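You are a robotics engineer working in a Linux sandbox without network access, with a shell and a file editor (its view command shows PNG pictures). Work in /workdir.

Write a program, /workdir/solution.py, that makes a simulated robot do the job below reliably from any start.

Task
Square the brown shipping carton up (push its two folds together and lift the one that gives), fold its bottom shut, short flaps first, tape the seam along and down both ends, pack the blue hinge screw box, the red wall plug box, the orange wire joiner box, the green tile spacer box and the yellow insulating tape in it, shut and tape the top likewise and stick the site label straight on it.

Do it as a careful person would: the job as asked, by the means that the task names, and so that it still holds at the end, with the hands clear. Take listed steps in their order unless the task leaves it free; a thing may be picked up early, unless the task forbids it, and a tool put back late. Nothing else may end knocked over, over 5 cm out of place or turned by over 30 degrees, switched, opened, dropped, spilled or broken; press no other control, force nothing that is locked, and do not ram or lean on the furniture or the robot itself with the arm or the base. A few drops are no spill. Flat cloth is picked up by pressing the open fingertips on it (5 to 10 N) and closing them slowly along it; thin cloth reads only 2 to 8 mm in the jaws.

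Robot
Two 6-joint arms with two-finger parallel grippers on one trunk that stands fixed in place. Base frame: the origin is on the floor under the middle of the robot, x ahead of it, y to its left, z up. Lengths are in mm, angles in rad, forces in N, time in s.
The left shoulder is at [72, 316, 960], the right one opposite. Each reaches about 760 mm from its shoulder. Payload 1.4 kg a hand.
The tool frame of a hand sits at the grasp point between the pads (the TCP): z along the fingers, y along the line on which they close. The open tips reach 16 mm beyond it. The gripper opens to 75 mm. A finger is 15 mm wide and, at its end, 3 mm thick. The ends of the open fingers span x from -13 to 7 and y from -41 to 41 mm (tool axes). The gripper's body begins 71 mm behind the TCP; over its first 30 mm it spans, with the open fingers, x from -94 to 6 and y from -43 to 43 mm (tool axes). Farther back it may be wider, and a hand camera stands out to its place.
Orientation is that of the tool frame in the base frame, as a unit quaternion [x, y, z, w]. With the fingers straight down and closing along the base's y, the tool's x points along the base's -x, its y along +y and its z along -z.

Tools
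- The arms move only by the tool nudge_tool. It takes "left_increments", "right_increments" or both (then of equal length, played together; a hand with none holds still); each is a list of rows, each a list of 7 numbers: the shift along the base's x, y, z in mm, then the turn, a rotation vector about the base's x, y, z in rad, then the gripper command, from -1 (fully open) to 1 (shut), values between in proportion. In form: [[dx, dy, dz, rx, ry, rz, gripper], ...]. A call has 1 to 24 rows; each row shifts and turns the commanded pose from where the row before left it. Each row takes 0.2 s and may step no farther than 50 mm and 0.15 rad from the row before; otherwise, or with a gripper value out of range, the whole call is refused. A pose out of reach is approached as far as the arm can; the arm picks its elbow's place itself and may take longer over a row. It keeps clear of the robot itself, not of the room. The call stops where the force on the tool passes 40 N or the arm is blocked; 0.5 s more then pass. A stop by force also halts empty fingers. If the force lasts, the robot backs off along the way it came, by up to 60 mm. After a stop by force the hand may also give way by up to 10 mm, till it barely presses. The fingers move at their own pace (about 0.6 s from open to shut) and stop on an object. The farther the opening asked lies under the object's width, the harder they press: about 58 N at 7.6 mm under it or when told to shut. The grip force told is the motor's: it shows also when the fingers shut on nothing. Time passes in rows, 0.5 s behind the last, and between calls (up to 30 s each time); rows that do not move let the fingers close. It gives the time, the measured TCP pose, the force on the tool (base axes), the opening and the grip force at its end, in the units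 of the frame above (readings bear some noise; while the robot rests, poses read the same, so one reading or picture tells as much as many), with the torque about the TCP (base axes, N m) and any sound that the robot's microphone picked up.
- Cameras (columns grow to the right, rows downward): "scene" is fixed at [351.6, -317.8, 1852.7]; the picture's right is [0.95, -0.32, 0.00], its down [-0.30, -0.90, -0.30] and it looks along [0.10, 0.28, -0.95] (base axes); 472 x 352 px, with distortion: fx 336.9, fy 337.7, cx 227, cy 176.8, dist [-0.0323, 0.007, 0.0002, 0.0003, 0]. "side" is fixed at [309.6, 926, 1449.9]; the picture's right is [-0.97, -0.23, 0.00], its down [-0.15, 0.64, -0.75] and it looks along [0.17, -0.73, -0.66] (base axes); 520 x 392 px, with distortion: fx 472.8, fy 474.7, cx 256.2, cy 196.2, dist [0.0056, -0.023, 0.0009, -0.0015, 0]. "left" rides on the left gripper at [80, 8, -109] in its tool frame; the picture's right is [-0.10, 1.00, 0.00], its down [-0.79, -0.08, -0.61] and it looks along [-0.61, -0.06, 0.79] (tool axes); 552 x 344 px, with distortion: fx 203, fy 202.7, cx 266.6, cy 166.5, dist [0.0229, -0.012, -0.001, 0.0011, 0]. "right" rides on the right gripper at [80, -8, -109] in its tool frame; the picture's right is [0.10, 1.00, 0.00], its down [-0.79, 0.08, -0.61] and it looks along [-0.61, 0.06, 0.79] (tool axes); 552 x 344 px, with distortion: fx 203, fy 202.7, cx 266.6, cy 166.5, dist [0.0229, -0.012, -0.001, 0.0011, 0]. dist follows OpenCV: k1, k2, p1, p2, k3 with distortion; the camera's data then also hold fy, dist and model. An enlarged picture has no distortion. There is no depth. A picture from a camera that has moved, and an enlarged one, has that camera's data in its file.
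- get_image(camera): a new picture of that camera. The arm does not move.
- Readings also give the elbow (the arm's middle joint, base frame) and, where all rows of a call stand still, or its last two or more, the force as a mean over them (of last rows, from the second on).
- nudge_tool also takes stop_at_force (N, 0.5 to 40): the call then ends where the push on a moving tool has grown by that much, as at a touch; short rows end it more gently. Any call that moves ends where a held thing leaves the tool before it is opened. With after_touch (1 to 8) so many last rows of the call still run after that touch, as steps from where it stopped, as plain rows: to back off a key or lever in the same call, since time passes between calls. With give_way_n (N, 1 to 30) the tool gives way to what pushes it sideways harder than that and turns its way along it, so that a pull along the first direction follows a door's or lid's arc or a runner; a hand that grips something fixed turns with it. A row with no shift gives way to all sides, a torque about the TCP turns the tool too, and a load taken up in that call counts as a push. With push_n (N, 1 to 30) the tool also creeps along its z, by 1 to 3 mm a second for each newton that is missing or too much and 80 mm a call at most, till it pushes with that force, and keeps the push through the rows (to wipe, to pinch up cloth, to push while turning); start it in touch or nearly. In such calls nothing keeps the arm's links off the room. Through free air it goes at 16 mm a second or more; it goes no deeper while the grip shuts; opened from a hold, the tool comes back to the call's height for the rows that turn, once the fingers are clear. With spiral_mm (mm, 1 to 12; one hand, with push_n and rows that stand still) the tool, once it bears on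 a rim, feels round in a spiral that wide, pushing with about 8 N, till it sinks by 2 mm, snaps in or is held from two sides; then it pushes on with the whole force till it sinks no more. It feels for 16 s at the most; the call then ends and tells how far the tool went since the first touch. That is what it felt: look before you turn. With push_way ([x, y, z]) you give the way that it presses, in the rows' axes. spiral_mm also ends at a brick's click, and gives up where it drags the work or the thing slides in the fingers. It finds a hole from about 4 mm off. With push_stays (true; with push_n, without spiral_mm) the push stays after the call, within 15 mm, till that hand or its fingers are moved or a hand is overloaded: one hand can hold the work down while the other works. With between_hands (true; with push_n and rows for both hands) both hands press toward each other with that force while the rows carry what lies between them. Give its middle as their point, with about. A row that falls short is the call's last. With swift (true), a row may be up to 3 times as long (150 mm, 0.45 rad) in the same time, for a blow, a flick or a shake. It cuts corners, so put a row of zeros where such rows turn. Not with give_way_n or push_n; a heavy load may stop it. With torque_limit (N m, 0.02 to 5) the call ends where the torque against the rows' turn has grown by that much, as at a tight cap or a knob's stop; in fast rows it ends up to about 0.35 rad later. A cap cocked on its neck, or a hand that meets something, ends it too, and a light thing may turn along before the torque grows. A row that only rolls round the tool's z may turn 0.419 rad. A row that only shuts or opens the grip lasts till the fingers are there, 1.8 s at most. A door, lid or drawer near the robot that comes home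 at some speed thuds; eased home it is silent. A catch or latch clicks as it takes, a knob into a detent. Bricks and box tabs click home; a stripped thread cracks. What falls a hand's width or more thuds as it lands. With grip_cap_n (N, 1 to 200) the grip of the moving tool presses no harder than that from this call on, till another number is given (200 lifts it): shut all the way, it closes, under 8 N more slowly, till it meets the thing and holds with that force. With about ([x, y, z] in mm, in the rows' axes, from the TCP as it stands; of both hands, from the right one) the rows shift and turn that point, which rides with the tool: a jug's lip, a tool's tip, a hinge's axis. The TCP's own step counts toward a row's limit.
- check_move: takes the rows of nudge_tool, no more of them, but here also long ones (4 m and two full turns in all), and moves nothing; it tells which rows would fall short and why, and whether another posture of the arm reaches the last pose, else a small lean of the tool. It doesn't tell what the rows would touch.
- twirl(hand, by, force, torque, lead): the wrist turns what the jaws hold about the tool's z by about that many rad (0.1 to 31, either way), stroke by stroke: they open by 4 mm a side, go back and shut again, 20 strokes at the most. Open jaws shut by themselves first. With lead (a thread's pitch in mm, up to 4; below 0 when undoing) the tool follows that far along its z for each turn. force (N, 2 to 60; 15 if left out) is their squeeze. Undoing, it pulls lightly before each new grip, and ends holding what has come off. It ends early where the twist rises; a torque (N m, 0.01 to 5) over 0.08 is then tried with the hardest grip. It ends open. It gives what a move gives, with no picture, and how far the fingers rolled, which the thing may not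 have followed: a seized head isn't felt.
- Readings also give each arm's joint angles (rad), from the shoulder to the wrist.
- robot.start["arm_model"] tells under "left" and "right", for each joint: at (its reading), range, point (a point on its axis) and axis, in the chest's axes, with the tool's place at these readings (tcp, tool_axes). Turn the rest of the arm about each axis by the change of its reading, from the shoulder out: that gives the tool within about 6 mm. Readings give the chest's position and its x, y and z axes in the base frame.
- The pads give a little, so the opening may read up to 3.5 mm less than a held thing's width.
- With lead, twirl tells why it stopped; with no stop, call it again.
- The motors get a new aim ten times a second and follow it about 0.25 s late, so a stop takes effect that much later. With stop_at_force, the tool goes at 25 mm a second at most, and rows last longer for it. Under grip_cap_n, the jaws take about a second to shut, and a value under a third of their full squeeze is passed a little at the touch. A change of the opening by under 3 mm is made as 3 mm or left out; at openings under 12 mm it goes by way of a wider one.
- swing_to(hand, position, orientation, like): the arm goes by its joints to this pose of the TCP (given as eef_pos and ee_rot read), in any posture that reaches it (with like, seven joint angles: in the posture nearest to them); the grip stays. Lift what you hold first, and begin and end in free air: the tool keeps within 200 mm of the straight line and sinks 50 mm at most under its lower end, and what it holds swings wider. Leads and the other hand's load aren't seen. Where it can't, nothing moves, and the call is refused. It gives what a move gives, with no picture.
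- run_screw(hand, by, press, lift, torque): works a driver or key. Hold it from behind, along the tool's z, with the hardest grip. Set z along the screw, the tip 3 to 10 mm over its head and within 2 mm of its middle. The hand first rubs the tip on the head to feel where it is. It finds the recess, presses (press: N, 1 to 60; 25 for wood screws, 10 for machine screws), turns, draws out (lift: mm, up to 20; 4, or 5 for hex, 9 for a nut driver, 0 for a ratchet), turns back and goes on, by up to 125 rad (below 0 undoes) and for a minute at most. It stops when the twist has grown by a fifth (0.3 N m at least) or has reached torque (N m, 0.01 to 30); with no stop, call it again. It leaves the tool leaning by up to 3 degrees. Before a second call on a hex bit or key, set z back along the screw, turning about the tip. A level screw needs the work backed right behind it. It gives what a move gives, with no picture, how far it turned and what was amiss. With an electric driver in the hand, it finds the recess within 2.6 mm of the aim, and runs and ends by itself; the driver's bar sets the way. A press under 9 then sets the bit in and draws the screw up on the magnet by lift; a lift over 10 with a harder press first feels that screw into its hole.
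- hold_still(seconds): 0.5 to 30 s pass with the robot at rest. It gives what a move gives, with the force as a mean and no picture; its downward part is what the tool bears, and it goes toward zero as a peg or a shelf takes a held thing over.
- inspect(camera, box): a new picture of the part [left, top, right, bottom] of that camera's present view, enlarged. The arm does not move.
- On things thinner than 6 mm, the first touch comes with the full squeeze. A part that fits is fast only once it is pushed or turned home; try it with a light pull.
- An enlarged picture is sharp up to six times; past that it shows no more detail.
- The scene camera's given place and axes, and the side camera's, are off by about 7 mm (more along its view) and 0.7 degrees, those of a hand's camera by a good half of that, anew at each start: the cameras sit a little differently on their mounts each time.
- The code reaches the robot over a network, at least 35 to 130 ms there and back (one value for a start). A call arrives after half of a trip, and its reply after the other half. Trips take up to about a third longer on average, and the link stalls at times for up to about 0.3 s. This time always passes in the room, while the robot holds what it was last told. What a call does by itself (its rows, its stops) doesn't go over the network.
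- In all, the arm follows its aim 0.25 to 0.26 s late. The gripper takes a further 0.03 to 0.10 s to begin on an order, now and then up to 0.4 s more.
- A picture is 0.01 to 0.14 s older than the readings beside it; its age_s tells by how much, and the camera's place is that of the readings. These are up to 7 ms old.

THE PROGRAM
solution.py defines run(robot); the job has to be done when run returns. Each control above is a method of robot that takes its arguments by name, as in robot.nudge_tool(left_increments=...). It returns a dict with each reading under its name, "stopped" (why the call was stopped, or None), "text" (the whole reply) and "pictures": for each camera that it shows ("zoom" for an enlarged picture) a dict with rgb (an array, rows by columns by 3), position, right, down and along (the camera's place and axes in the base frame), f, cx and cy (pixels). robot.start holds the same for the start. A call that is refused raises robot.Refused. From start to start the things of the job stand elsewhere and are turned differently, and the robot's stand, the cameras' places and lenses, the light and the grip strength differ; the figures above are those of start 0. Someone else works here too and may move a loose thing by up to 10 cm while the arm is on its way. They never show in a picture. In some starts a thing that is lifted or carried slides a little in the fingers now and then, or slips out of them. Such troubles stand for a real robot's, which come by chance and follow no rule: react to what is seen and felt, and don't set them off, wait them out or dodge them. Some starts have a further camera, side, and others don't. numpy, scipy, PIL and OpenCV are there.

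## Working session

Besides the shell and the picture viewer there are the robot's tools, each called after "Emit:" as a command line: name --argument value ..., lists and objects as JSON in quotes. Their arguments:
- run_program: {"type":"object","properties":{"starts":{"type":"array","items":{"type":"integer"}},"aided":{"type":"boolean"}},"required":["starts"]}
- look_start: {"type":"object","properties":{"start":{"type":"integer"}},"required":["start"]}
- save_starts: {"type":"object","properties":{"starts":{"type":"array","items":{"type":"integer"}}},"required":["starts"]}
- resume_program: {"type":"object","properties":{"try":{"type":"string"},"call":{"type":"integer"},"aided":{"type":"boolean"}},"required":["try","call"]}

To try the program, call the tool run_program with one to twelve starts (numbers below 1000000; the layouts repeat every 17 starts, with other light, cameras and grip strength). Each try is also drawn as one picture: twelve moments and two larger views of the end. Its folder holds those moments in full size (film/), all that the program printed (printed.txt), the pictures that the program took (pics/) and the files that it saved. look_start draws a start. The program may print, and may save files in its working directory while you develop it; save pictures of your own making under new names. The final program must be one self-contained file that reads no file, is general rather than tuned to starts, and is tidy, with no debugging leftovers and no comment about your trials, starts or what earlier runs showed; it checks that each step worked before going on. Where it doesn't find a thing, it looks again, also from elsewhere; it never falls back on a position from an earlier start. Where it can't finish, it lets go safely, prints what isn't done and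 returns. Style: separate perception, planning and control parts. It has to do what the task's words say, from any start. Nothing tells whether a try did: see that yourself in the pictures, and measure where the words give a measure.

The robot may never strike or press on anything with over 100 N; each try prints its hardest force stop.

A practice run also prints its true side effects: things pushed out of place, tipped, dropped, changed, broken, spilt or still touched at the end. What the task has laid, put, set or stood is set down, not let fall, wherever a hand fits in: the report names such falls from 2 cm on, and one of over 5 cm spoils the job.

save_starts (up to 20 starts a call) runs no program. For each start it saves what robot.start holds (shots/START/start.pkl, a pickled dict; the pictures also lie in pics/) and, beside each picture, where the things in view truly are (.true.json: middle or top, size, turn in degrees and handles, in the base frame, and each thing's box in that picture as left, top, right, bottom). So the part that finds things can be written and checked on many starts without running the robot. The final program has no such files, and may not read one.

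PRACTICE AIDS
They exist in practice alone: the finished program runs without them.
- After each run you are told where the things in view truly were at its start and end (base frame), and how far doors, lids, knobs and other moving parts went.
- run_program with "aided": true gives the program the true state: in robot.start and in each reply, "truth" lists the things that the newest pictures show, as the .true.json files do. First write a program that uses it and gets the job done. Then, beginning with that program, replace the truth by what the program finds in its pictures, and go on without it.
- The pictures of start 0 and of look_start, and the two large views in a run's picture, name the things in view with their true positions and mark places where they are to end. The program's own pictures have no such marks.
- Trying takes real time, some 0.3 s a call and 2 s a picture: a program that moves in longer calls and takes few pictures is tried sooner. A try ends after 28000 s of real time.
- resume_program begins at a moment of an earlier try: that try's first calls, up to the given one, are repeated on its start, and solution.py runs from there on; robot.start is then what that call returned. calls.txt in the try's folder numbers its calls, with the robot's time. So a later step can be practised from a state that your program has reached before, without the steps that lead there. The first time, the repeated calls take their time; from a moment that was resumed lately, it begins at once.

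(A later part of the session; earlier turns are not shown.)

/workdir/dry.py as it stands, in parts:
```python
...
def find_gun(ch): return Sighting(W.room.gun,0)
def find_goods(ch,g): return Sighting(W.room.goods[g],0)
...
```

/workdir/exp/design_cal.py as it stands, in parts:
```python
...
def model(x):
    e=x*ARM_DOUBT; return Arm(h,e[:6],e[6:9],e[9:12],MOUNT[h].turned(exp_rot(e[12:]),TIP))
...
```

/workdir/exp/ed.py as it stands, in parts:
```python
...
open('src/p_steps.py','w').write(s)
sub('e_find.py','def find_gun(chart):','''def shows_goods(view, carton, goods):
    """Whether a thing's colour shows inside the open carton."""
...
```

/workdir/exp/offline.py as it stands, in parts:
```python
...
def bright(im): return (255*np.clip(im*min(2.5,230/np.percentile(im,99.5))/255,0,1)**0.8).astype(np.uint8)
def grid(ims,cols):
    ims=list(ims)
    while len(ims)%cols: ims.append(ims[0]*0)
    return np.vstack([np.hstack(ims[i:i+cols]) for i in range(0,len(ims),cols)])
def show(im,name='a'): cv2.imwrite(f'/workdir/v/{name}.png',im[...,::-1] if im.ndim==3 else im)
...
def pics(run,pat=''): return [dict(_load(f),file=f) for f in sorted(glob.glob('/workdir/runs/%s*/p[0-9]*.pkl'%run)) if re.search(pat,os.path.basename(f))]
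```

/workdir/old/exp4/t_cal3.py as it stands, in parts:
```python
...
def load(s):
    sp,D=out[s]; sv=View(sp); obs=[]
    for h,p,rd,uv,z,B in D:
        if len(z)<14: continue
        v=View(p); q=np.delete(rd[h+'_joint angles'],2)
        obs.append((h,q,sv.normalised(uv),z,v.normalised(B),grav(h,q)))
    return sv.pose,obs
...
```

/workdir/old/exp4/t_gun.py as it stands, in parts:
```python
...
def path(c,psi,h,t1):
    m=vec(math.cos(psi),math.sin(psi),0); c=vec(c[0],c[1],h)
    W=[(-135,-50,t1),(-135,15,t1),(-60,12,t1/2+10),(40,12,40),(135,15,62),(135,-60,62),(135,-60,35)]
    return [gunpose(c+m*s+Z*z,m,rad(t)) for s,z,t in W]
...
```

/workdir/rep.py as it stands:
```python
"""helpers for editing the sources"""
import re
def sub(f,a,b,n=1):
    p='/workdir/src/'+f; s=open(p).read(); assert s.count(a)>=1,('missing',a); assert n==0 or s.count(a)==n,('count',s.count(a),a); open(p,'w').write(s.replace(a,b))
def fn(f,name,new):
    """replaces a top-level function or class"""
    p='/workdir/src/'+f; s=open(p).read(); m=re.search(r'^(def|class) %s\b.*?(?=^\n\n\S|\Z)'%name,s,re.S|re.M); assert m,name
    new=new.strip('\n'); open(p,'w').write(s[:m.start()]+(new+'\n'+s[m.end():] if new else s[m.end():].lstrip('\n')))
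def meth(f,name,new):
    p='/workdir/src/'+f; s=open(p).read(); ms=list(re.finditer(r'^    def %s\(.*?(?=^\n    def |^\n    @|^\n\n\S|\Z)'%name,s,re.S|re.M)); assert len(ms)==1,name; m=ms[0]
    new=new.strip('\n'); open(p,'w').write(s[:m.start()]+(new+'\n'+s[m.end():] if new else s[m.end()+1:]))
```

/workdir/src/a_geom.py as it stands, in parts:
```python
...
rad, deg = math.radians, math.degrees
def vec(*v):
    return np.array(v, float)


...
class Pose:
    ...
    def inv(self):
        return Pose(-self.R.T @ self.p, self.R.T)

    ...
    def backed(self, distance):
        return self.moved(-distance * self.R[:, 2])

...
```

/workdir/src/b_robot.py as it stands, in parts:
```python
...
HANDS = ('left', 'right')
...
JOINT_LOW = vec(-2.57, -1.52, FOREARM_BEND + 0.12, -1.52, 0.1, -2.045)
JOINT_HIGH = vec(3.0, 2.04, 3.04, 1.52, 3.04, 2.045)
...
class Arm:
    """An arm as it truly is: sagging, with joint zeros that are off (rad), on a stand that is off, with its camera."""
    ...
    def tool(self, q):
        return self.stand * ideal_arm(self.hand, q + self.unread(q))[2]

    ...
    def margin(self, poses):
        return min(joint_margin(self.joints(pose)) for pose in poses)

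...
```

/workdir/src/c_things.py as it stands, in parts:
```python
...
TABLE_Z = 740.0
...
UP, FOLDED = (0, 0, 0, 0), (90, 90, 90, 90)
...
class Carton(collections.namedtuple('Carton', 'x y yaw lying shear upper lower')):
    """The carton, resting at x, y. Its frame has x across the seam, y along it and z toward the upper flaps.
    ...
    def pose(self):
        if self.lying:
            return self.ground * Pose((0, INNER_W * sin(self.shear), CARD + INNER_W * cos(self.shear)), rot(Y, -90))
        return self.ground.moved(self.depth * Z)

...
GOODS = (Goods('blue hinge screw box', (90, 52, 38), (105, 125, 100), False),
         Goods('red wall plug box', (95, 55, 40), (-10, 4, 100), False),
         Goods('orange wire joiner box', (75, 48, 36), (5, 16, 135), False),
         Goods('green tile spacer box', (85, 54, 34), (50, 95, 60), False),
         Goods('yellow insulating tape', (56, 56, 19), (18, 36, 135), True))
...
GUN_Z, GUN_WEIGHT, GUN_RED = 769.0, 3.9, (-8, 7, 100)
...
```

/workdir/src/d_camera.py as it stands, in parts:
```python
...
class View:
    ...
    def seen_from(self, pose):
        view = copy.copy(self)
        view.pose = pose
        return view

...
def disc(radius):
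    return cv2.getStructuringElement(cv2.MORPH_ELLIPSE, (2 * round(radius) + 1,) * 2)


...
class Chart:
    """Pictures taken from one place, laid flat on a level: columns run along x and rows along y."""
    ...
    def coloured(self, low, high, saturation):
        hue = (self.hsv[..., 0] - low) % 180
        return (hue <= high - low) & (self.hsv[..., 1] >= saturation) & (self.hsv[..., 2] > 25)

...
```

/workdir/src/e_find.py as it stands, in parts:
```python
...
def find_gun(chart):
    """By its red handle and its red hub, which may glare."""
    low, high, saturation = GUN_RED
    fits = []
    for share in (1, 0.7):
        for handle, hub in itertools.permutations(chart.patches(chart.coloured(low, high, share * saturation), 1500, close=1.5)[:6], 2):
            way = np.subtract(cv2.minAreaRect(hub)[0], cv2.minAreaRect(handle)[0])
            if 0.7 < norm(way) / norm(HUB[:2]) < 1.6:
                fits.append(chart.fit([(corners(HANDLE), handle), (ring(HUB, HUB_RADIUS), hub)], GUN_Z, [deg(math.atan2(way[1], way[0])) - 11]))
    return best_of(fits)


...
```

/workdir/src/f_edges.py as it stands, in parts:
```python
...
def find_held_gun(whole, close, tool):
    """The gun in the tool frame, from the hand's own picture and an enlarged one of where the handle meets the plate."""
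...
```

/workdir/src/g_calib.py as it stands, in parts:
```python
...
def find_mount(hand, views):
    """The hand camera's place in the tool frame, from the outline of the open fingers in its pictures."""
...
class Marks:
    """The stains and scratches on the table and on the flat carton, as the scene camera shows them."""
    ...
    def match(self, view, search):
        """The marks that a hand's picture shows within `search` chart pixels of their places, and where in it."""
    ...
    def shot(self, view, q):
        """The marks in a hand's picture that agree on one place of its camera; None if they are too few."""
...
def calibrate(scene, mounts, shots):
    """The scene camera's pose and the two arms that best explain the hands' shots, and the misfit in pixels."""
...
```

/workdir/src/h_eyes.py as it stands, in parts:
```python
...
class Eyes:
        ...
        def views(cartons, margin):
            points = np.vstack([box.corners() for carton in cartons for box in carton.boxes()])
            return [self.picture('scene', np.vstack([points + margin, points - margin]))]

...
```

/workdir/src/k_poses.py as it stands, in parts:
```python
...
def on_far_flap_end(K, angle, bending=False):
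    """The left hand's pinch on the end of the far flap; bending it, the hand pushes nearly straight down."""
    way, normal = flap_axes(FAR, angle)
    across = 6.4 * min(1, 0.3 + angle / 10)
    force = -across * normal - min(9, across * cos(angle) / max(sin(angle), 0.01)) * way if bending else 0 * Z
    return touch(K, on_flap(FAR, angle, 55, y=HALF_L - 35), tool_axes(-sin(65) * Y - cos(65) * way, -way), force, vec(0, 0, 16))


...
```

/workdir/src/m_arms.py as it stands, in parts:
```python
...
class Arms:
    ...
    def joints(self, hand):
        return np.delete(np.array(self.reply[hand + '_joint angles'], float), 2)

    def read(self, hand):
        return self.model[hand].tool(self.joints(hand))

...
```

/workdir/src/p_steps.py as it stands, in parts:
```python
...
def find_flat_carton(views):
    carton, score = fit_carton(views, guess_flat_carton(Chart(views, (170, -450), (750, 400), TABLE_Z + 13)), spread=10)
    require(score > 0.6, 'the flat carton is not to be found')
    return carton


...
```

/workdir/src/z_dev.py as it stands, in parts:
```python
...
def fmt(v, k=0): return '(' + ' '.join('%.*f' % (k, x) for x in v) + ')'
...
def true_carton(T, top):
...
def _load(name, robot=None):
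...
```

```bash
cd /workdir && export OMP_NUM_THREADS=1 && cat src/d_camera.py | sed -n 52,104p; ./lg 072_3 10 10 | cut -c1-170 | sed -n '/put_gun_back:5/,$p' | head -16; ls runs/072_start7/p0[23]*sight_gun* | head -12
```

```text
def disc(radius):
    return cv2.getStructuringElement(cv2.MORPH_ELLIPSE, (2 * round(radius) + 1,) * 2)


DIRECTIONS = ring((0, 0, 0), 1)[:, :2]


class Chart:
    """Pictures taken from one place, laid flat on a level: columns run along x and rows along y."""

    def __init__(self, views, low, high, z, step=1.25):
        self.eye, self.low, self.z, self.step = views[0].pose.p, np.array(low, float), z, step
        x, y = np.meshgrid(np.arange(low[0], high[0], step), np.arange(low[1], high[1], step))
        self.points = np.dstack([x, y, np.full_like(x, z)])
        self.paint(views)

    def paint(self, views):
        self.rgb = np.zeros(self.points.shape, np.uint8)
        for view in views:
            colours, seen = view.sample(self.points)
            self.rgb[seen] = colours[seen]
        self.hsv = cv2.cvtColor(cv2.GaussianBlur(self.rgb, (0, 0), 0.8), cv2.COLOR_RGB2HSV).astype(np.int16)

    def coloured(self, low, high, saturation):
        hue = (self.hsv[..., 0] - low) % 180
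        return (hue <= high - low) & (self.hsv[..., 1] >= saturation) & (self.hsv[..., 2] > 25)

    def patches(self, mask, least, close=3.0, thin=2.0):
        """Convex outlines (x, y) of the mask's patches of at least that area, the largest first."""
        mask = cv2.morphologyEx(mask.astype(np.uint8), cv2.MORPH_CLOSE, disc(close / self.step))
        cv2.drawContours(mask, cv2.findContours(mask, cv2.RETR_EXTERNAL, cv2.CHAIN_APPROX_SIMPLE)[0], -1, 1, cv2.FILLED)
        mask = cv2.morphologyEx(mask, cv2.MORPH_OPEN, disc(thin / self.step))
        hulls = [cv2.convexHull(c) for c in cv2.findContours(mask, cv2.RETR_EXTERNAL, cv2.CHAIN_APPROX_SIMPLE)[0]]
        hulls = [(self.low + self.step * h[:, 0]).astype(np.float32) for h in hulls]
        return sorted((h for h in hulls if cv2.contourArea(h) >= least), key=cv2.contourArea, reverse=True)

    def shadow(self, points):
        """Where points in space show on the chart."""
        return self.eye[:2] + (points - self.eye)[..., :2] * ((self.z - self.eye[2]) / (points[..., 2:] - self.eye[2]))

    def fit(self, pairs, z, yaws):
        """The level pose that lays each shape's outline on its patch, and the misfit in mm."""
        reach = [(patch @ DIRECTIONS.T).max(0) for _, patch in pairs]

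        def misfit(x):
            pose = level_pose(x[0], x[1], z, x[2])
            gaps = np.concatenate([(self.shadow(pose * shape) @ DIRECTIONS.T).max(0) - r for (shape, _), r in zip(pairs, reach)])
            return gaps - np.clip(np.median(gaps), -1.5, 1.5)

        best = min((least_squares(misfit, [*pairs[0][1].mean(0), yaw], loss='cauchy') for yaw in yaws), key=lambda r: r.cost)
        return level_pose(best.x[0], best.x[1], z, best.x[2]), float(np.sqrt(np.mean(best.fun ** 2)))
#324 put_gun_back:5 R(609 -390 1044) e(-1 -1 -8) F(-2 1 -3) w21.8
#326 put_gun_back:7 R(611 -389 988) e(1 0 -4) F(0 -1 -2) w21.8
#328 put_gun_back:8 R(611 -388 988) e(0 1 -4) F(0 1 -2) w21.8
#330 put_gun_back:9 R(479 -417 907) e(59 7 137) F(2 -1 0) w0.0 stopped in row 15 (right hand): the held thing left the tool; the commanded pose is now the measured one
#332 recover:3 L(390 -14 998) e(1 0 -1) F(-1 0 -1) w60.3 R(479 -416 907) e(0 1 0) F(0 0 0) w0.0
#334 recover:5 L(389 -15 997) e(0 -1 -1) F(-1 0 -1) w75.0
#336 recover:9 L(289 512 1060) e(2 -1 -5) F(1 0 0) w75.0
#338 recover:9 R(289 -512 1062) e(2 1 -3) F(0 1 0) w0.0
#340 sight_gun:2 R(288 -512 1064) e(1 1 -2) F(0 -1 -1) w75.0
#342 sight_gun:10 R(416 -424 870) e(-2 1 0) F(-2 0 0) w75.0
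#345 sight_gun:5 L(87 509 1008) e(4 1 -2) F(0 -1 -2) w75.0
#347 sight_gun:5 R(85 -507 1014) e(3 -3 0) F(0 -1 2) w75.0
   !! TROUBLE at sight_gun:7 the tape gun is not to be found
#356 recover:3 L(90 509 1007) e(2 0 -1) F(-1 2 2) w75.0 R(85 -507 1014) e(0 0 0) F(0 0 -1) w75.0
#358 recover:9 R(285 -510 1065) e(-2 3 -1) F(0 -1 1) w75.0
#360 recover:9 L(289 511 1063) e(1 -2 -3) F(0 0 -1) w75.0
runs/072_start7/p0240_sight_gun_right.pkl
runs/072_start7/p0254_sight_gun_right.pkl
runs/072_start7/p0266_sight_gun_right.pkl
runs/072_start7/p0278_sight_gun_right.pkl
runs/072_start7/p0298_sight_gun_right.pkl
runs/072_start7/p0310_sight_gun_right.pkl
runs/072_start7/p0322_sight_gun_right.pkl
runs/072_start7/p0334_sight_gun_right.pkl
runs/072_start7/p0354_sight_gun_right.pkl
runs/072_start7/p0366_sight_gun_right.pkl
runs/072_start7/p0378_sight_gun_right.pkl
runs/072_start7/p0390_sight_gun_right.pkl
```

```bash
cd /workdir && export OMP_NUM_THREADS=1 && cat > exp/t4.py <<'E'
exec(open('/workdir/exp/offline.py').read())
P=pics('072_start7','sight_gun_right')[0]; a=P['room'].gun*vec(60,0,0)
ch=Chart([P['view']],a[:2]-260,a[:2]+260,TABLE_Z,step=1.0); print(find_gun(ch).misfit, P['truth']['red tape gun'])
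m=ch.coloured(*GUN_RED)
ims=[cv2.resize(P['view'].rgb,(520,324)), ch.rgb[100:424], np.dstack([m*255]*3).astype(np.uint8)[100:424]]
Q=pics('072_start3','survey')[-7:]; ch=Chart([q['view'] for q in Q],(200,-600),(720,-276),TABLE_Z,step=1.0); ims.append(bright(ch.rgb)); print(Q[-1]['truth']['red tape gun'])
Q=pics('069_start3','survey')[-7:]; ch=Chart([q['view'] for q in Q],(250,-500),(770,-176),TABLE_Z,step=1.0); ims.append(bright(ch.rgb)); print(Q[-1]['truth']['red tape gun'])
Q=pics('069_start6','survey')[-7:]; ch=Chart([q['view'] for q in Q],(100,-500),(620,-176),TABLE_Z,step=1.0); ims.append(bright(ch.rgb)); print(Q[-1]['truth']['red tape gun'])
show(grid(ims,3))
E
python3 exp/t4.py
```

```text
9.533245858729153 {'name': 'red tape gun', 'centre': [496.0, -359.0, 769.0], 'size': [307.0, 125.0, 58.0], 'yaw': -5.0, 'tilt': 0, 'foot_top_z': [740.0, 798.0], 'handles': [[401.0, -368.0, 769.0]], 'n': 240}
{'name': 'red tape gun', 'centre': [636.0, -412.0, 767.0], 'size': [307.0, 125.0, 58.0], 'yaw': -25.0, 'tilt': 175, 'foot_top_z': [726.0, 809.0], 'handles': [[559.0, -357.0, 761.0]], 'n': 346}
{'name': 'red tape gun', 'centre': [555.0, -282.0, 789.0], 'size': [307.0, 125.0, 58.0], 'yaw': -71.0, 'tilt': 90, 'foot_top_z': [676.0, 903.0], 'handles': [[524.0, -194.0, 772.0]], 'n': 358}
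{'name': 'red tape gun', 'centre': [225.0, -295.0, 763.0], 'size': [307.0, 125.0, 58.0], 'yaw': 99.0, 'tilt': 112, 'foot_top_z': [600.0, 926.0], 'handles': [[214.0, -328.0, 675.0]], 'n': 523}
```

View /workdir/v/a.png

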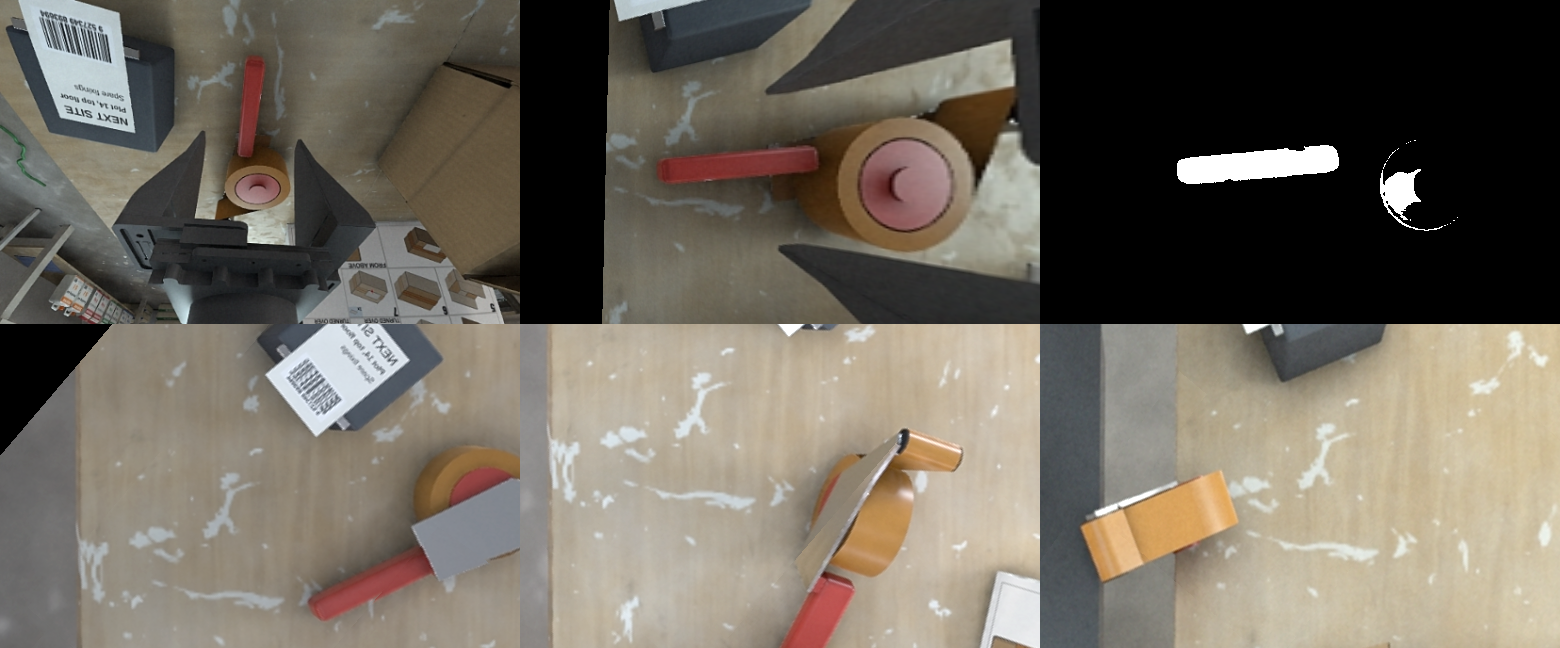

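```bash
cd /workdir && export OMP_NUM_THREADS=1 && ./lg 069_6 25 25 | cut -c1-130 | sed -n 2,14p; cat > exp/t5.py <<'E'
exec(open('/workdir/exp/offline.py').read())
for run in ('069_start1','069_start2','069_start3','069_start6','072_start3','072_start5','072_start10'):
    P=pics(run,'held_gun'); out=[]
    for b,a in zip(P[::2],P[1::2]):
        try: h=find_held_gun(a['view'],b['view'],a['tools']['right']); s='%.0f,%.0f,%.0f'%(h.p[0],(h.p[2]-h.p[0]*h.R[2,0]/h.R[0,0]),-deg(math.atan2(h.R[2,0],h.R[0,0])))
        except Trouble: s='none'
        t=a['truth']['red tape gun']; tool=a['tools']['right']
        hd=tool.inv()*np.array(t['handles'][0]); c=tool.inv()*np.array(t['centre']); d=c-hd
        out.append('#%s %s [%.0f,%.0f,%.0f]'%(os.path.basename(a['file'])[2:5],s,hd[0],hd[2]-hd[0]*d[2]/d[0],-deg(math.atan2(d[2],d[0]))))
    print(run,' '.join(out))
E
python3 exp/t5.py
```

```text
== 25 taping the top (resume at 369, t=876)
#371 sight_gun:2 R(296 -512 1064) e(1 -3 -2) F(1 -1 0) w74.9
#372 sight_gun:10 R(345 -355 873) e(-3 0 3) F(2 0 1) w74.9
#374 grip_gun:2 R(343 -356 871) e(-5 0 1) F(-1 -1 1) w45.0
#375 grip_gun:3 R(348 -358 789) e(-1 -2 1) F(0 0 0) w45.0
#376 grip_gun:4 R(346 -356 786) e(-4 -2 -1) F(0 0 0) w45.0
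#377 grip_gun:4 R(351 -355 789) e(-2 -1 0) F(0 0 0) w45.0
#378 grip_gun:4 R(350 -357 788) e(-1 -2 0) F(0 0 1) w45.0
#379 grip_gun:5 R(351 -357 753) e(-1 -2 3) F(-2 0 2) w45.0
#380 grip_gun:7 R(350 -356 750) e(0 -2 3) F(0 0 1) w45.0
#381 grip_gun:8 R(350 -357 748) e(0 -2 1) F(2 0 1) w22.0
#382 take_gun:5 R(375 -353 983) e(-118 0 -99) F(-2 0 -5) w22.0
#383 take_gun:5 R(400 -353 1033) e(-93 0 -49) F(0 0 -2) w7.2 stopped in row 4 (right hand): the held thing left the tool; the comm
069_start1 #144 14,16,-19 [15,23,-20] #147 14,16,-19 [15,23,-20] #163 15,15,-19 [15,23,-20] #178 15,15,-19 [16,24,-20] #367 none [35,23,-14] #385 22,12,-9 [21,17,-9] #388 22,12,-9 [21,17,-9] #404 21,13,-8 [22,22,-8] #419 22,13,-10 [22,22,-11]
069_start2 #182 18,12,-21 [14,20,-22] #186 18,12,-21 [13,20,-22] #202 18,12,-21 [14,21,-22] #217 18,13,-21 [15,21,-22] #413 15,14,-22 [11,23,-23] #416 15,14,-22 [11,23,-23] #432 18,14,-21 [15,23,-22] #440 19,14,-21 [20,16,-22]
069_start3 #146 22,13,-28 [20,13,-19] #149 24,12,-20 [21,13,-19] #165 24,12,-17 [19,15,-18] #169 24,12,-17 [19,15,-18] #209 21,14,-17 [17,16,-18] #212 21,14,-17 [17,16,-18] #228 22,14,-18 [17,17,-18] #243 24,16,-25 [21,16,-16]
069_start6 #158 14,13,-18 [13,12,-19] #161 14,13,-18 [13,12,-19] #177 17,13,-18 [16,11,-18] #192 17,13,-18 [14,13,-18]
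072_start3 #256 17,18,-14 [12,21,-15] #261 16,18,-14 [14,20,-15] #292 16,19,-13 [12,20,-15] #322 17,19,-13 [11,21,-15]
072_start5 #264 17,14,-18 [15,16,-19] #269 17,14,-18 [16,15,-19] #300 17,15,-18 [16,16,-19] #330 18,14,-18 [15,16,-19]
072_start10 #264 19,14,-15 [15,19,-16] #269 20,12,-15 [15,19,-16] #302 20,12,-15 [15,20,-16] #332 20,13,-15 [15,20,-16]
```

```bash
cd /workdir && export OMP_NUM_THREADS=1 && cat exp/t_gun.py; python3 - <<'E'
exec(open('/workdir/exp/offline.py').read())
P=pics('072_start7','sight_gun_right')[0]; a=P['room'].gun*vec(60,0,0)
ch=Chart([P['view']],a[:2]-260,a[:2]+260,TABLE_Z,step=1.0)
print(ch.hsv[285,335:420:6].T, ch.hsv[150,300], ch.hsv[262,200])
E
sed -n 1,60p src/g_calib.py
```

```text
exec(open('/workdir/exp/offline.py').read())
ims=[]
for p in pics(sys.argv[1],'sight_gun_right'):
    t=p['truth']['red tape gun']; aimed=p['room'].gun; c=aimed*vec(60,0,0)
    ch=Chart([p['view']],c[:2]-260,c[:2]+260,TABLE_Z,step=1.0); f=find_gun(ch)
    print(p['file'][14:32],'misfit %.1f'%f.misfit,f.pose and (f.pose*vec(90,17,0)-t['centre'],round(wrap(f.pose.yaw-t['yaw']),1)),'aim err',aimed*vec(90,17,0)-t['centre'])
    if f.misfit>float(sys.argv[2]):
        im=bright(ch.rgb); 
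        for q in ch.patches(ch.coloured(*GUN_RED),1500,close=1.5): cv2.polylines(im,[(q-ch.low).astype(np.int32)],True,(0,255,0),1)
        ims.append(im[:518,:518])
if ims: show(grid(ims[:6],3))
[[ 15   5   1   0   1   1   1 178 179 178 179 179   1   0 179]
 [121 113 110 117 137 154 178  64  64  64  62  59  55  48  44]
 [118 102 116 113 104  91  63 151 152 152 156 160 162 165 168]] [90  5 55] [  1 162 124]


# ======================================================================================
# PERCEPTION: calibration of the cameras and the joints against each other
# ======================================================================================
FINGER_EDGES = (((5.5, 41, 13.5), (5.5, 45.1, -10.2)), ((5.5, 45.1, -10.2), (5.5, 55, -34)),
                ((-6.5, 37.5, 14.8), (-25.6, 37.5, -10.7)))
SCENE_DOUBT = vec(5, 5, 9, 0.008, 0.008, 0.008)
ARM_DOUBT = vec(0.01, 0.012, 0.015, 0.035, 0.025, 0.045, 6, 6, 6, 0.008, 0.008, 0.008, 0.006, 0.006, 0.006)

# One picture by a hand at joints q: marks on the table, and their directions from the camera.
Shot = collections.namedtuple('Shot', 'q marks directions')


def find_mount(hand, views):
    """The hand camera's place in the tool frame, from the outline of the open fingers in its pictures."""
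    blend = views[0].seen_from(Pose(2 * TABLE_Z * Z) * MOUNT[hand])
    blend.rgb = np.mean([view.rgb for view in views], 0)
    lines = [(vec(*a) * (1, s, 1), vec(*b) * (1, s, 1)) for a, b in FINGER_EDGES for s in (-1, 1)]

    def fingers(shift):
        return [Box(Pose((a + b) / 2 + shift + 2 * TABLE_Z * Z, tool_axes(b - a, X)), (0, 0, norm(b - a))) for a, b in lines]

    shift, share = fit_edges([blend], fingers, (0, 0, 0), (3.5, 3.5, 3.5), piece=8)
    return MOUNT[hand].moved(-shift) if share > 0.7 else MOUNT[hand]


def texture(rgb):
    grey = np.log(rgb.mean(-1, dtype=np.float32) + 8)
    return cv2.GaussianBlur(grey, (0, 0), 1.2) - cv2.GaussianBlur(grey, (0, 0), 7)


class Marks:
    """The stains and scratches on the table and on the flat carton, as the scene camera shows them."""
    PATCH = 14

    def __init__(self, views, carton):
        chart = Chart(views, (170, -720), (930, 620), TABLE_Z)
        local = carton.ground.inv() * chart.points
        on_carton = (np.abs(local[..., 0]) < 141) & (np.abs(local[..., 1] + 85) < 211)
        chart.points[on_carton, 2] += np.interp(local[on_carton, 1], (-50, 120), (13, 8))
        chart.paint(views)
        hsv = cv2.cvtColor(cv2.GaussianBlur(chart.rgb, (0, 0), 2), cv2.COLOR_RGB2HSV)
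        _, saturation, value = np.median(hsv[300:800, 150:400].reshape(-1, 3), 0)
        dark = cv2.morphologyEx(((hsv[..., 1] > saturation + 60) | (hsv[..., 2] < 0.62 * value)).astype(np.uint8), cv2.MORPH_OPEN, disc(3))
        pale = cv2.morphologyEx((hsv[..., 1] < 0.45 * saturation).astype(np.uint8), cv2.MORPH_OPEN, disc(12))
        bare = 1 - cv2.dilate(dark | pale, np.ones((45, 45)))
        self.points, self.step, self.texture = chart.points, chart.step, texture(chart.rgb)
        self.spots = cv2.goodFeaturesToTrack(self.texture, 600, 0.004, 12, mask=bare, blockSize=9)[:, 0].astype(int)

    def match(self, view, search):
        """The marks that a hand's picture shows within `search` chart pixels of their places, and where in it."""
        colours, seen = view.sample(self.points)
        seen &= np.linalg.norm(self.points - view.pose.p, axis=-1) < 2.2 * (view.pose.p[2] - TABLE_Z)
        seen = cv2.erode(seen.astype(np.uint8), np.ones((2 * self.PATCH + 1,) * 2), borderValue=0)
        wide, found = np.pad(texture(colours), search), []
        for x, y in self.spots[seen[self.spots[:, 1], self.spots[:, 0]] > 0] - self.PATCH:
            size = 2 * self.PATCH + 1
            likeness = cv2.matchTemplate(wide[y:y + size + 2 * search, x:x + size + 2 * search],
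                                         self.texture[y:y + size, x:x + size], cv2.TM_CCOEFF_NORMED)
```

```bash
cd /workdir && export OMP_NUM_THREADS=1 && sed -n 60,108p src/g_calib.py; cat > exp/t6.py <<'E'
exec(open('/workdir/exp/offline.py').read())
run=sys.argv[1]
survey=[p['view'] for p in pics(run,'survey')[:7]]
P=pics(run,'look_round')
c=find_flat_carton(survey); print(c[:3]); M=Marks(survey,c); print('spots',len(M.spots))
ims=[]
for p in P:
    v=p['view']; hand='left' if 'left' in p['file'] else 'right'
    s=M.shot(v,np.zeros(6)); print(hand, s and len(s.marks), [len(M.match(v,k)[0]) if len(M.match(v,k)) else 0 for k in (45,)],end='; ')
    ims.append(cv2.resize(v.rgb,None,fx=.55,fy=.55))
ch=Chart(survey,(170,-720),(930,620),TABLE_Z); im=ch.rgb.copy()
for x,y in M.spots: cv2.circle(im,(int(x),int(y)),2,(0,255,0),-1)
G=grid(ims,4); im=cv2.resize(im,(im.shape[1]*G.shape[0]//im.shape[0],G.shape[0]))
show(np.hstack([G,im]))
E
python3 exp/t6.py 072_start9
```

```text
                                         self.texture[y:y + size, x:x + size], cv2.TM_CCOEFF_NORMED)
            _, best, _, (i, j) = cv2.minMaxLoc(likeness)
            if best > 0.75 and 0 < i < 2 * search and 0 < j < 2 * search:
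                peak = [(a - c) / (2 * (a - 2 * b + c) - 1e-9) for a, b, c in (likeness[j, i - 1:i + 2], likeness[j - 1:j + 2, i])]
                mark = self.points[y + self.PATCH, x + self.PATCH]
                found.append((mark, mark + self.step * vec(i - search + peak[0], j - search + peak[1], 0)))
        marks, shown = np.array(found).reshape(-1, 2, 3).transpose(1, 0, 2)
        return marks, view.project(shown)

    def shot(self, view, q):
        """The marks in a hand's picture that agree on one place of its camera; None if they are too few."""
        for search, tolerance in ((32, 2.5), (6, 1.2), (3, 0.8)):
            marks, pixels = self.match(view, search)
            if len(marks) < 10:
                return None
            directions, back = view.normalised(pixels), view.pose.inv()
            found, turn, shift, agree = cv2.solvePnPRansac(marks, directions, np.eye(3), None, log_rot(back.R).reshape(3, 1),
                                                           back.p.reshape(3, 1), True, 300, tolerance / view.K[0, 0])
            if not found or len(agree) < 10:
                return None
            view = view.seen_from(Pose(shift.ravel(), exp_rot(turn.ravel())).inv())
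        return Shot(q, marks[agree.ravel()], directions[agree.ravel()])


def calibrate(scene, mounts, shots):
    """The scene camera's pose and the two arms that best explain the hands' shots, and the misfit in pixels."""
    def models(x):
        shift, turn = np.split(x[:6] * SCENE_DOUBT, 2)
        arms = {}
        for hand, errors in zip(HANDS, x[6:].reshape(2, -1) * ARM_DOUBT):
            zeros, stand_shift, stand_turn, mount_turn = np.split(errors, (6, 9, 12))
            arms[hand] = Arm(hand, zeros, stand_shift, stand_turn, mounts[hand].turned(exp_rot(mount_turn), TIP))
        return Pose(scene.p + shift, exp_rot(turn) @ scene.R), arms

    def misfit(x):
        camera, arms = models(x)
        doubts, gaps = [x], []
        for hand, arm in arms.items():
            tools = [arm.tool(shot.q) for shot in shots[hand]]
            doubts.append(np.mean([tool.p - ideal_arm(hand, shot.q)[2].p for tool, shot in zip(tools, shots[hand])], 0) / 3)
            for tool, shot in zip(tools, shots[hand]):
                rays = (shot.marks - scene.p) @ scene.R @ camera.R.T
                seen = (tool * arm.mount).inv() * (camera.p + rays * (shot.marks[:, 2:] - camera.p[2]) / rays[:, 2:])
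                gap = 200 * (seen[:, :2] / seen[:, 2:] - shot.directions).ravel()
                gaps.append(gap / (1 + gap ** 2 / 4) ** 0.25 * min(1, math.sqrt(20 / len(shot.marks))))
        return np.concatenate(doubts + gaps)

    best = least_squares(misfit, np.zeros(6 + 2 * len(ARM_DOUBT)), diff_step=1e-4, max_nfev=25)
    return (*models(best.x), float(np.sqrt(np.mean(best.fun[len(best.x) + 6:] ** 2))))
(np.float64(438.1249702018529), np.float64(12.27414235693958), np.float64(7.447616981492727))
spots 100
left None [5]; left 18 [21]; left None [5]; left None [13]; left None [2]; left None [4]; left None [3]; right None [12]; right None [39]; right None [4]; right None [7]; right None [4]; right None [7]; right None [4]; 
```

View /workdir/v/a.png

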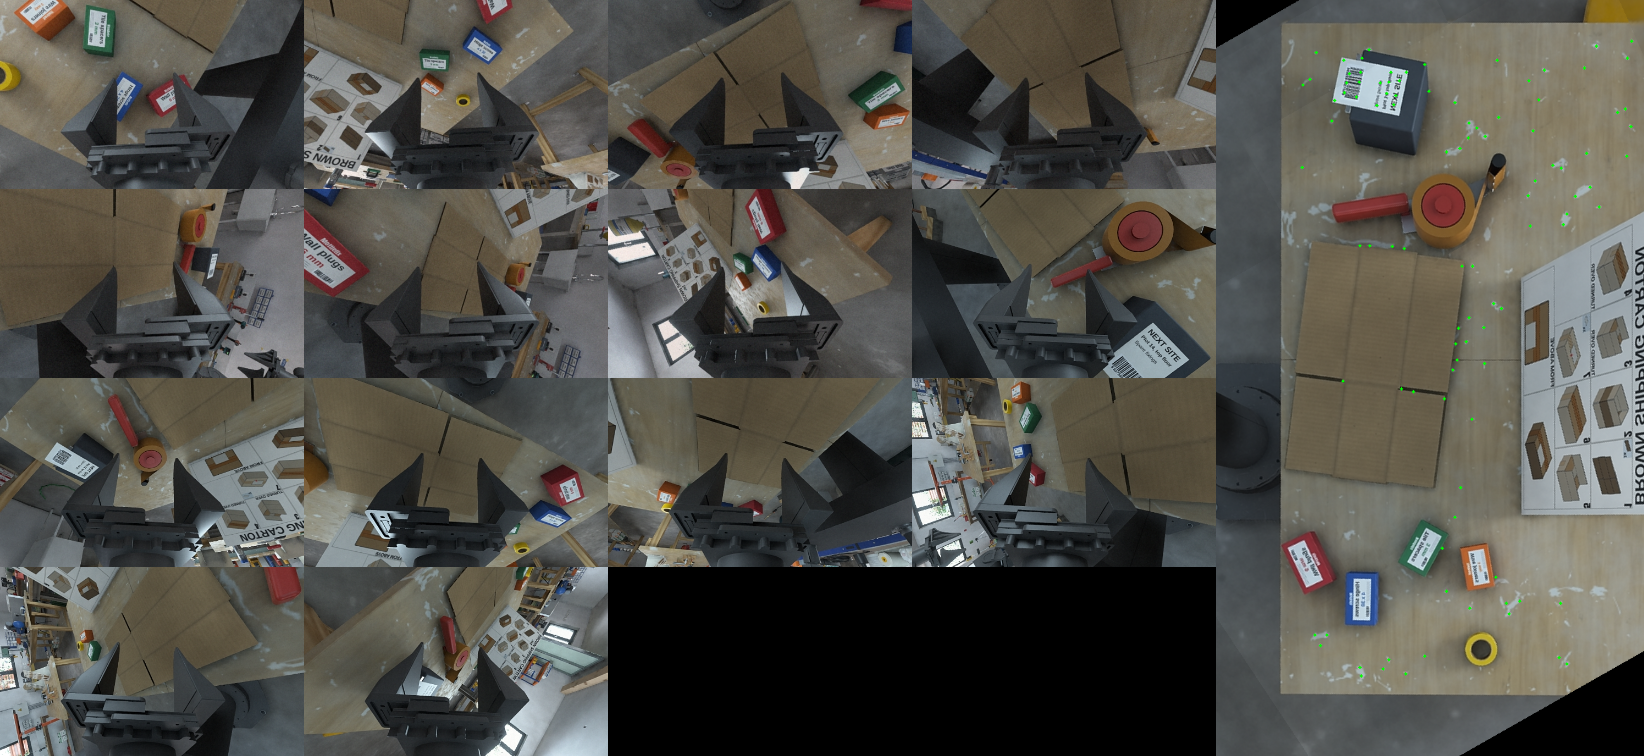

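```bash
cd /workdir && export OMP_NUM_THREADS=1 && cat > exp/t_calib.py <<'E'
exec(open('/workdir/exp/offline.py').read())
for run in sys.argv[1:]:
    S=pics(run,'p00[0-6].*survey')[:7]; survey=[p['view'] for p in S]
    H={n:r for n,name,at,kw,r in pickle.load(open('/workdir/runs/%s/hist.pkl'%run,'rb'))} if os.path.exists('/workdir/runs/%s/hist.pkl'%run) else None
    P=pics(run,'look_round')[:14]; M=Marks(survey,find_flat_carton(survey)); shots={h:[] for h in HANDS}; views={h:[] for h in HANDS}; cnt=[]
    for p in P:
        hand='left' if 'left' in p['file'] else 'right'; s=M.shot(p['view'],Arm(hand).joints(p['tools'][hand])); views[hand].append(p['view'])
        cnt.append(len(s.marks) if s else 0)
        if s: shots[hand].append(s)
    if not all(shots.values()): print(run,len(M.spots),cnt); continue
    cam,arms,res=calibrate(survey[0].pose,{h:find_mount(h,views[h]) for h in HANDS},shots)
    sv=[v.seen_from(cam) for v in survey]; T=S[-1]['truth']; c=find_flat_carton(sv); t=true_carton(T,False)
    g=find_gun(Chart(sv,(150,-700),(800,-50),TABLE_Z)); ch=Chart(sv,(150,0),(850,650),TABLE_Z)
    e=[find_goods(ch,x).pose.p[:2]-T[x.name]['centre'][:2] for x in GOODS[:2] if x.name in T]
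    print(run,len(M.spots),fmt(cnt),'res %.2f'%res,'carton',fmt(np.subtract(c[:2],t[:2])),'gun',g.pose and fmt((g.pose*vec(90,17,0)-T['red tape gun']['centre'])[:2]),'goods',fmt(np.mean(e,0)))
E
R="069_start1 069_start2 069_start3 069_start4 069_start5 069_start6 072_start7 072_start9 072_start10"
python3 exp/t_calib.py $R > /tmp/before.txt 2>&1 &
sleep 3; python3 - <<'E'
from rep import *
sub('g_calib.py',"""        _, saturation, value = np.median(hsv[300:800, 150:400].reshape(-1, 3), 0)
        dark = cv2.morphologyEx(((hsv[..., 1] > saturation + 60) | (hsv[..., 2] < 0.62 * value)).astype(np.uint8), cv2.MORPH_OPEN, disc(3))
        pale = cv2.morphologyEx((hsv[..., 1] < 0.45 * saturation).astype(np.uint8), cv2.MORPH_OPEN, disc(12))
        bare = 1 - cv2.dilate(dark | pale, np.ones((45, 45)))
""","""        hue, saturation, value = np.median(hsv[300:800, 150:400].reshape(-1, 3), 0)
        dark = (hsv[..., 1] > saturation + 60) | (hsv[..., 2] < 0.62 * value)
        other = dark | (hsv[..., 1] < 0.45 * saturation) | (np.abs(hsv[..., 0] - hue) > 15)
        things = [cv2.morphologyEx(mask.astype(np.uint8), cv2.MORPH_OPEN, disc(size)) for mask, size in ((dark, 3), (other, 12))]
        bare = 1 - cv2.dilate(things[0] | things[1], np.ones((45, 45)))
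""")
sub('g_calib.py',"cv2.goodFeaturesToTrack(self.texture, 600, 0.004, 12,","cv2.goodFeaturesToTrack(self.texture, 700, 1e-4, 12,")
E
python3 exp/t_calib.py $R > /tmp/after.txt 2>&1; wait; cat /tmp/before.txt /tmp/after.txt
```

```text
Traceback (most recent call last):
  File "/workdir/exp/t_calib.py", line 15, in <module>
    print(run,len(M.spots),fmt(cnt),'res %.2f'%res,'carton',fmt(np.subtract(c[:2],t[:2])),'gun',g.pose and fmt((g.pose*vec(90,17,0)-T['red tape gun']['centre'])[:2]),'goods',fmt(np.mean(e,0)))
                                                                                                                                    ~^^^^^^^^^^^^^^^^
KeyError: 'red tape gun'
Traceback (most recent call last):
  File "/workdir/exp/t_calib.py", line 15, in <module>
    print(run,len(M.spots),fmt(cnt),'res %.2f'%res,'carton',fmt(np.subtract(c[:2],t[:2])),'gun',g.pose and fmt((g.pose*vec(90,17,0)-T['red tape gun']['centre'])[:2]),'goods',fmt(np.mean(e,0)))
                                                                                                                                    ~^^^^^^^^^^^^^^^^
KeyError: 'red tape gun'
```

```bash
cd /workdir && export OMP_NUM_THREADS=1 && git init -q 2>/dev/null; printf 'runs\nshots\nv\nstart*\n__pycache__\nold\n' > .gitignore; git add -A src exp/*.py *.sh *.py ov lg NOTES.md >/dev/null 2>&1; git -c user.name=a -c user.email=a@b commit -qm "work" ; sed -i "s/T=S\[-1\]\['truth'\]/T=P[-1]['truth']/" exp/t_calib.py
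python3 exp/t_calib.py 069_start1 069_start2 069_start3 069_start4 069_start5 > /tmp/a1.txt 2>&1 & python3 exp/t_calib.py 069_start6 072_start7 072_start9 072_start10 > /tmp/a2.txt 2>&1; wait; cat /tmp/a1.txt /tmp/a2.txt; grep -h THINGS runs/069_start[1-6]/log.txt runs/072_start{7,10}/log.txt | sed 's/ora.*gun/gun/; s/label.*//' 
```

```text
069_start1 700 (28 121 71 75 65 85 17 39 101 0 0 0 0 39) res 0.26 carton (-2 -4) gun (-3 -3) goods (1 -3)
069_start2 700 (37 92 61 55 73 54 18 52 43 63 66 40 78 38) res 0.47 carton (-2 -1) gun (-1 -1) goods (1 -2)
069_start3 700 (20 0 49 61 55 49 0 54 77 68 43 48 65 64) res 0.44 carton (2 -1) gun (3 -0) goods (5 -2)
069_start4 681 (33 75 62 39 33 68 0 55 68 43 34 44 61 0) res 0.41 carton (7 -2) gun (9 0) goods (9 -0)
069_start5 700 (65 10 76 92 89 91 0 73 78 48 60 58 74 12) res 0.35 carton (4 -1) gun (6 1) goods (5 -0)
069_start6 700 (44 77 73 76 72 73 0 72 59 60 71 46 86 23) res 0.38 carton (1 3) gun (7 7) goods (1 2)
072_start7 700 (40 31 60 68 53 55 0 87 100 77 58 47 89 24) res 0.34 carton (4 1) gun (6 1) goods (5 0)
072_start9 700 (22 54 26 57 49 15 0 43 94 65 71 37 97 27) res 0.45 carton (-2 -2) gun (2 0) goods (-2 -1)
072_start10 700 (16 31 56 31 35 37 0 45 52 48 38 39 36 18) res 0.46 carton (-1 1) gun (1 4) goods (-0 1)
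   THINGS blu (2 -3 0) -1, red (1 -3 0) -1, gun (-3 -2 0) -0.2, 
   THINGS blu (1 3 0) -0, red (-1 2 0) -1, gun (-1 0 0) -0.1, 
   THINGS blu (3 -1 0) 1, red (4 0 0) 1, gun (4 2 0) 0.1, 
   THINGS blu (6 1 0) -1, red (7 1 0) -0, gun (9 0 0) 0.4, 
   THINGS blu (4 -1 0) -0, red (4 -1 0) -0, gun (6 0 0) 0.2, 
   THINGS blu (-1 2 0) 0, red (-0 2 0) 2, gun (9 5 0) 1.5, 
   THINGS blu (0 -1 0) -0, red (1 1 0) 0, gun (6 3 0) 0.6, 
   THINGS blu (0 3 0) -1, red (-0 2 0) -0, gun (-0 4 0) 0.4, bash: git: command not found
```

```bash
cd /workdir && export OMP_NUM_THREADS=1 && rm -f .gitignore; mkdir -p bak && cp -r src bak/src_072 && python3 - <<'E'
from rep import *
sub('g_calib.py',"((32, 2.5), (6, 1.2), (3, 0.8))","((52, 2.5), (6, 1.2), (3, 0.8))")
sub('e_find.py',"    for share in (1, 0.7):\n        for handle","    for share in (1, 0.7, 0.4):\n        for handle")
E
(time python3 exp/t_calib.py 069_start1 069_start3 069_start4 072_start9) 2>&1 | grep -v '^$\|user\|sys' > /tmp/a1.txt & python3 exp/t_gun.py 072_start7 99 | head -2;  for r in 069_start1 069_start2 069_start6 072_start5 072_start10; do python3 exp/t_gun.py $r 99 | cut -c1-90; done; wait; cat /tmp/a1.txt
```

```text
072_start7/p0240_s misfit 1.8 (array([3.4, 3. , 0. ]), 0.8) aim err [6.2 3.5 0. ]
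072_start7/p0254_s misfit 1.8 (array([2. , 2.8, 0. ]), 0.7) aim err [6.  3.5 0. ]
069_start1/p0134_s misfit 1.4 (array([-3. , -4.9,  0. ]), -0.1) aim err [-3.  -2.4  0. ]
069_start1/p0188_s misfit 1.3 (array([-3.2, -5.8,  0. ]), -0.5) aim err [-3.6  7.   0. ]
069_start1/p0356_s misfit 1.4 (array([-3.3, -7.9,  0. ]), -0.8) aim err [-3.2 -6.1  0. ]
069_start1/p0373_s misfit 2.2 (array([-5.1, -8.6,  0. ]), 0.6) aim err [ 43.7 -30.2   0. ]
069_start1/p0375_s misfit 1.7 (array([-3.4, -5.9,  0. ]), -0.0) aim err [-5.1 -8.6  0. ]
069_start1/p0429_s misfit 1.4 (array([-2.6, -4.8,  0. ]), 0.4) aim err [-5.6  7.   0. ]
069_start2/p0170_s misfit 1.6 (array([-2.7,  0.1,  0. ]), 0.8) aim err [-0.6  0.1  0. ]
069_start2/p0227_s misfit 1.7 (array([-3.3, -0.3,  0. ]), 0.7) aim err [-6.7 10.1  0. ]
069_start2/p0403_s misfit 1.7 (array([-2.6,  0.1,  0. ]), 0.8) aim err [-3.3  0.3  0. ]
069_start2/p0450_s misfit 1.7 (array([-5.5, -0.1,  0. ]), 1.0) aim err [-10.7  20.1   0. ]
069_start6/p0145_s misfit 1.6 (array([7.1, 5.3, 0. ]), 1.9) aim err [8.9 4.7 0. ]
069_start6/p0202_s misfit 1.4 (array([7.2, 5.6, 0. ]), 0.7) aim err [ 2.1 11.2  0. ]
069_start6/p0373_s misfit 1.5 (array([8.5, 5.1, 0. ]), 0.9) aim err [7.2 5.5 0. ]
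069_start6/p0388_s misfit inf None aim err [241.5 -45.    5. ]
072_start5/p0240_s misfit 1.6 (array([ 4. , -0.2,  0. ]), 0.7) aim err [ 5.6 -1.6  0. ]
072_start5/p0349_s misfit 1.6 (array([ 5.1, -0.2,  0. ]), 0.8) aim err [-2.9  6.6  0. ]
072_start10/p0242_ misfit 1.8 (array([-2.8,  2. ,  0. ]), 0.5) aim err [-0.3  4.   0. ]
072_start10/p0351_ misfit 1.5 (array([-2.7,  2.9,  0. ]), 0.0) aim err [-2. 18.  0.]
069_start1 700 (31 119 70 75 73 87 19 38 93 84 53 0 0 33) res 0.28 carton (-3 -0) gun (-2 1) goods (-0 0)
069_start3 700 (17 0 44 65 21 53 0 57 78 63 38 45 61 60) res 0.52 carton (2 -2) gun (5 -1) goods (5 -2)
069_start4 681 (37 77 62 40 29 78 0 55 64 41 33 42 57 0) res 0.41 carton (7 -2) gun (9 0) goods (9 -1)
072_start9 700 (21 54 18 57 54 24 0 44 94 62 72 36 96 17) res 0.49 carton (-1 -1) gun (2 0) goods (-2 -0)
real	0m53.455s
```

```bash
cd /workdir && export OMP_NUM_THREADS=1 && cat > exp/t7.py <<'E'
exec(open('/workdir/exp/offline.py').read())
np.set_printoptions(precision=2)
for run in ('072_start4','072_start3','072_start5','072_start7','072_start10','069_start1','069_start2','069_start6'):
    w=max((_load(f) for f in glob.glob('/workdir/runs/%s/ck_*.pkl'%run)),key=lambda c:c[1])[2]; A=w.arms.model['left']
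    K=Carton(438,-21,-2.3,False,-3,UP,UP).pose
    print(run,A.zeros,[ (A.joints(p)) for p in (on_far_flap_end(K,0).backed(55),)],[round(A.margin([on_far_flap_end(K,a)]),2) for a in (0,20,40,66)])
print(JOINT_LOW,JOINT_HIGH)
E
python3 exp/t7.py
```

```text
072_start4 [-0.01  0.01  0.02 -0.08 -0.01 -0.04] [array([ 0.08,  1.02,  0.42,  1.69,  0.44, -1.44])] [0.29, 0.41, 0.47, 0.53]
072_start3 [ 0.   -0.   -0.01 -0.    0.02  0.04] [array([ 0.08,  0.96,  0.52,  1.59,  0.43, -1.5 ])] [0.34, 0.4, 0.46, 0.53]
072_start5 [-0.    0.01  0.01 -0.02  0.    0.01] [array([ 0.08,  0.88,  0.66,  1.51,  0.44, -1.47])] [0.36, 0.42, 0.48, 0.54]
072_start7 [ 0.01 -0.01  0.01 -0.05 -0.    0.04] [array([ 0.09,  1.01,  0.43,  1.64,  0.45, -1.47])] [0.33, 0.43, 0.5, 0.56]
072_start10 [ 0.    0.   -0.    0.03  0.03 -0.01] [array([ 0.08,  0.89,  0.64,  1.49,  0.41, -1.46])] [0.33, 0.39, 0.45, 0.52]
069_start1 [ 0.    0.01 -0.01  0.    0.03 -0.01] [array([ 0.07,  0.93,  0.55,  1.57,  0.41, -1.47])] [0.33, 0.38, 0.44, 0.5]
069_start2 [-0.01 -0.01  0.01  0.03 -0.02  0.02] [array([ 0.1 ,  0.86,  0.71,  1.44,  0.44, -1.48])] [0.36, 0.43, 0.49, 0.56]
069_start6 [-0.01 -0.    0.   -0.02  0.02  0.04] [array([ 0.09,  0.99,  0.45,  1.64,  0.41, -1.52])] [0.33, 0.39, 0.45, 0.51]
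[-2.57 -1.52  0.36 -1.52  0.1  -2.04] [3.   2.04 3.04 1.52 3.04 2.04]
```

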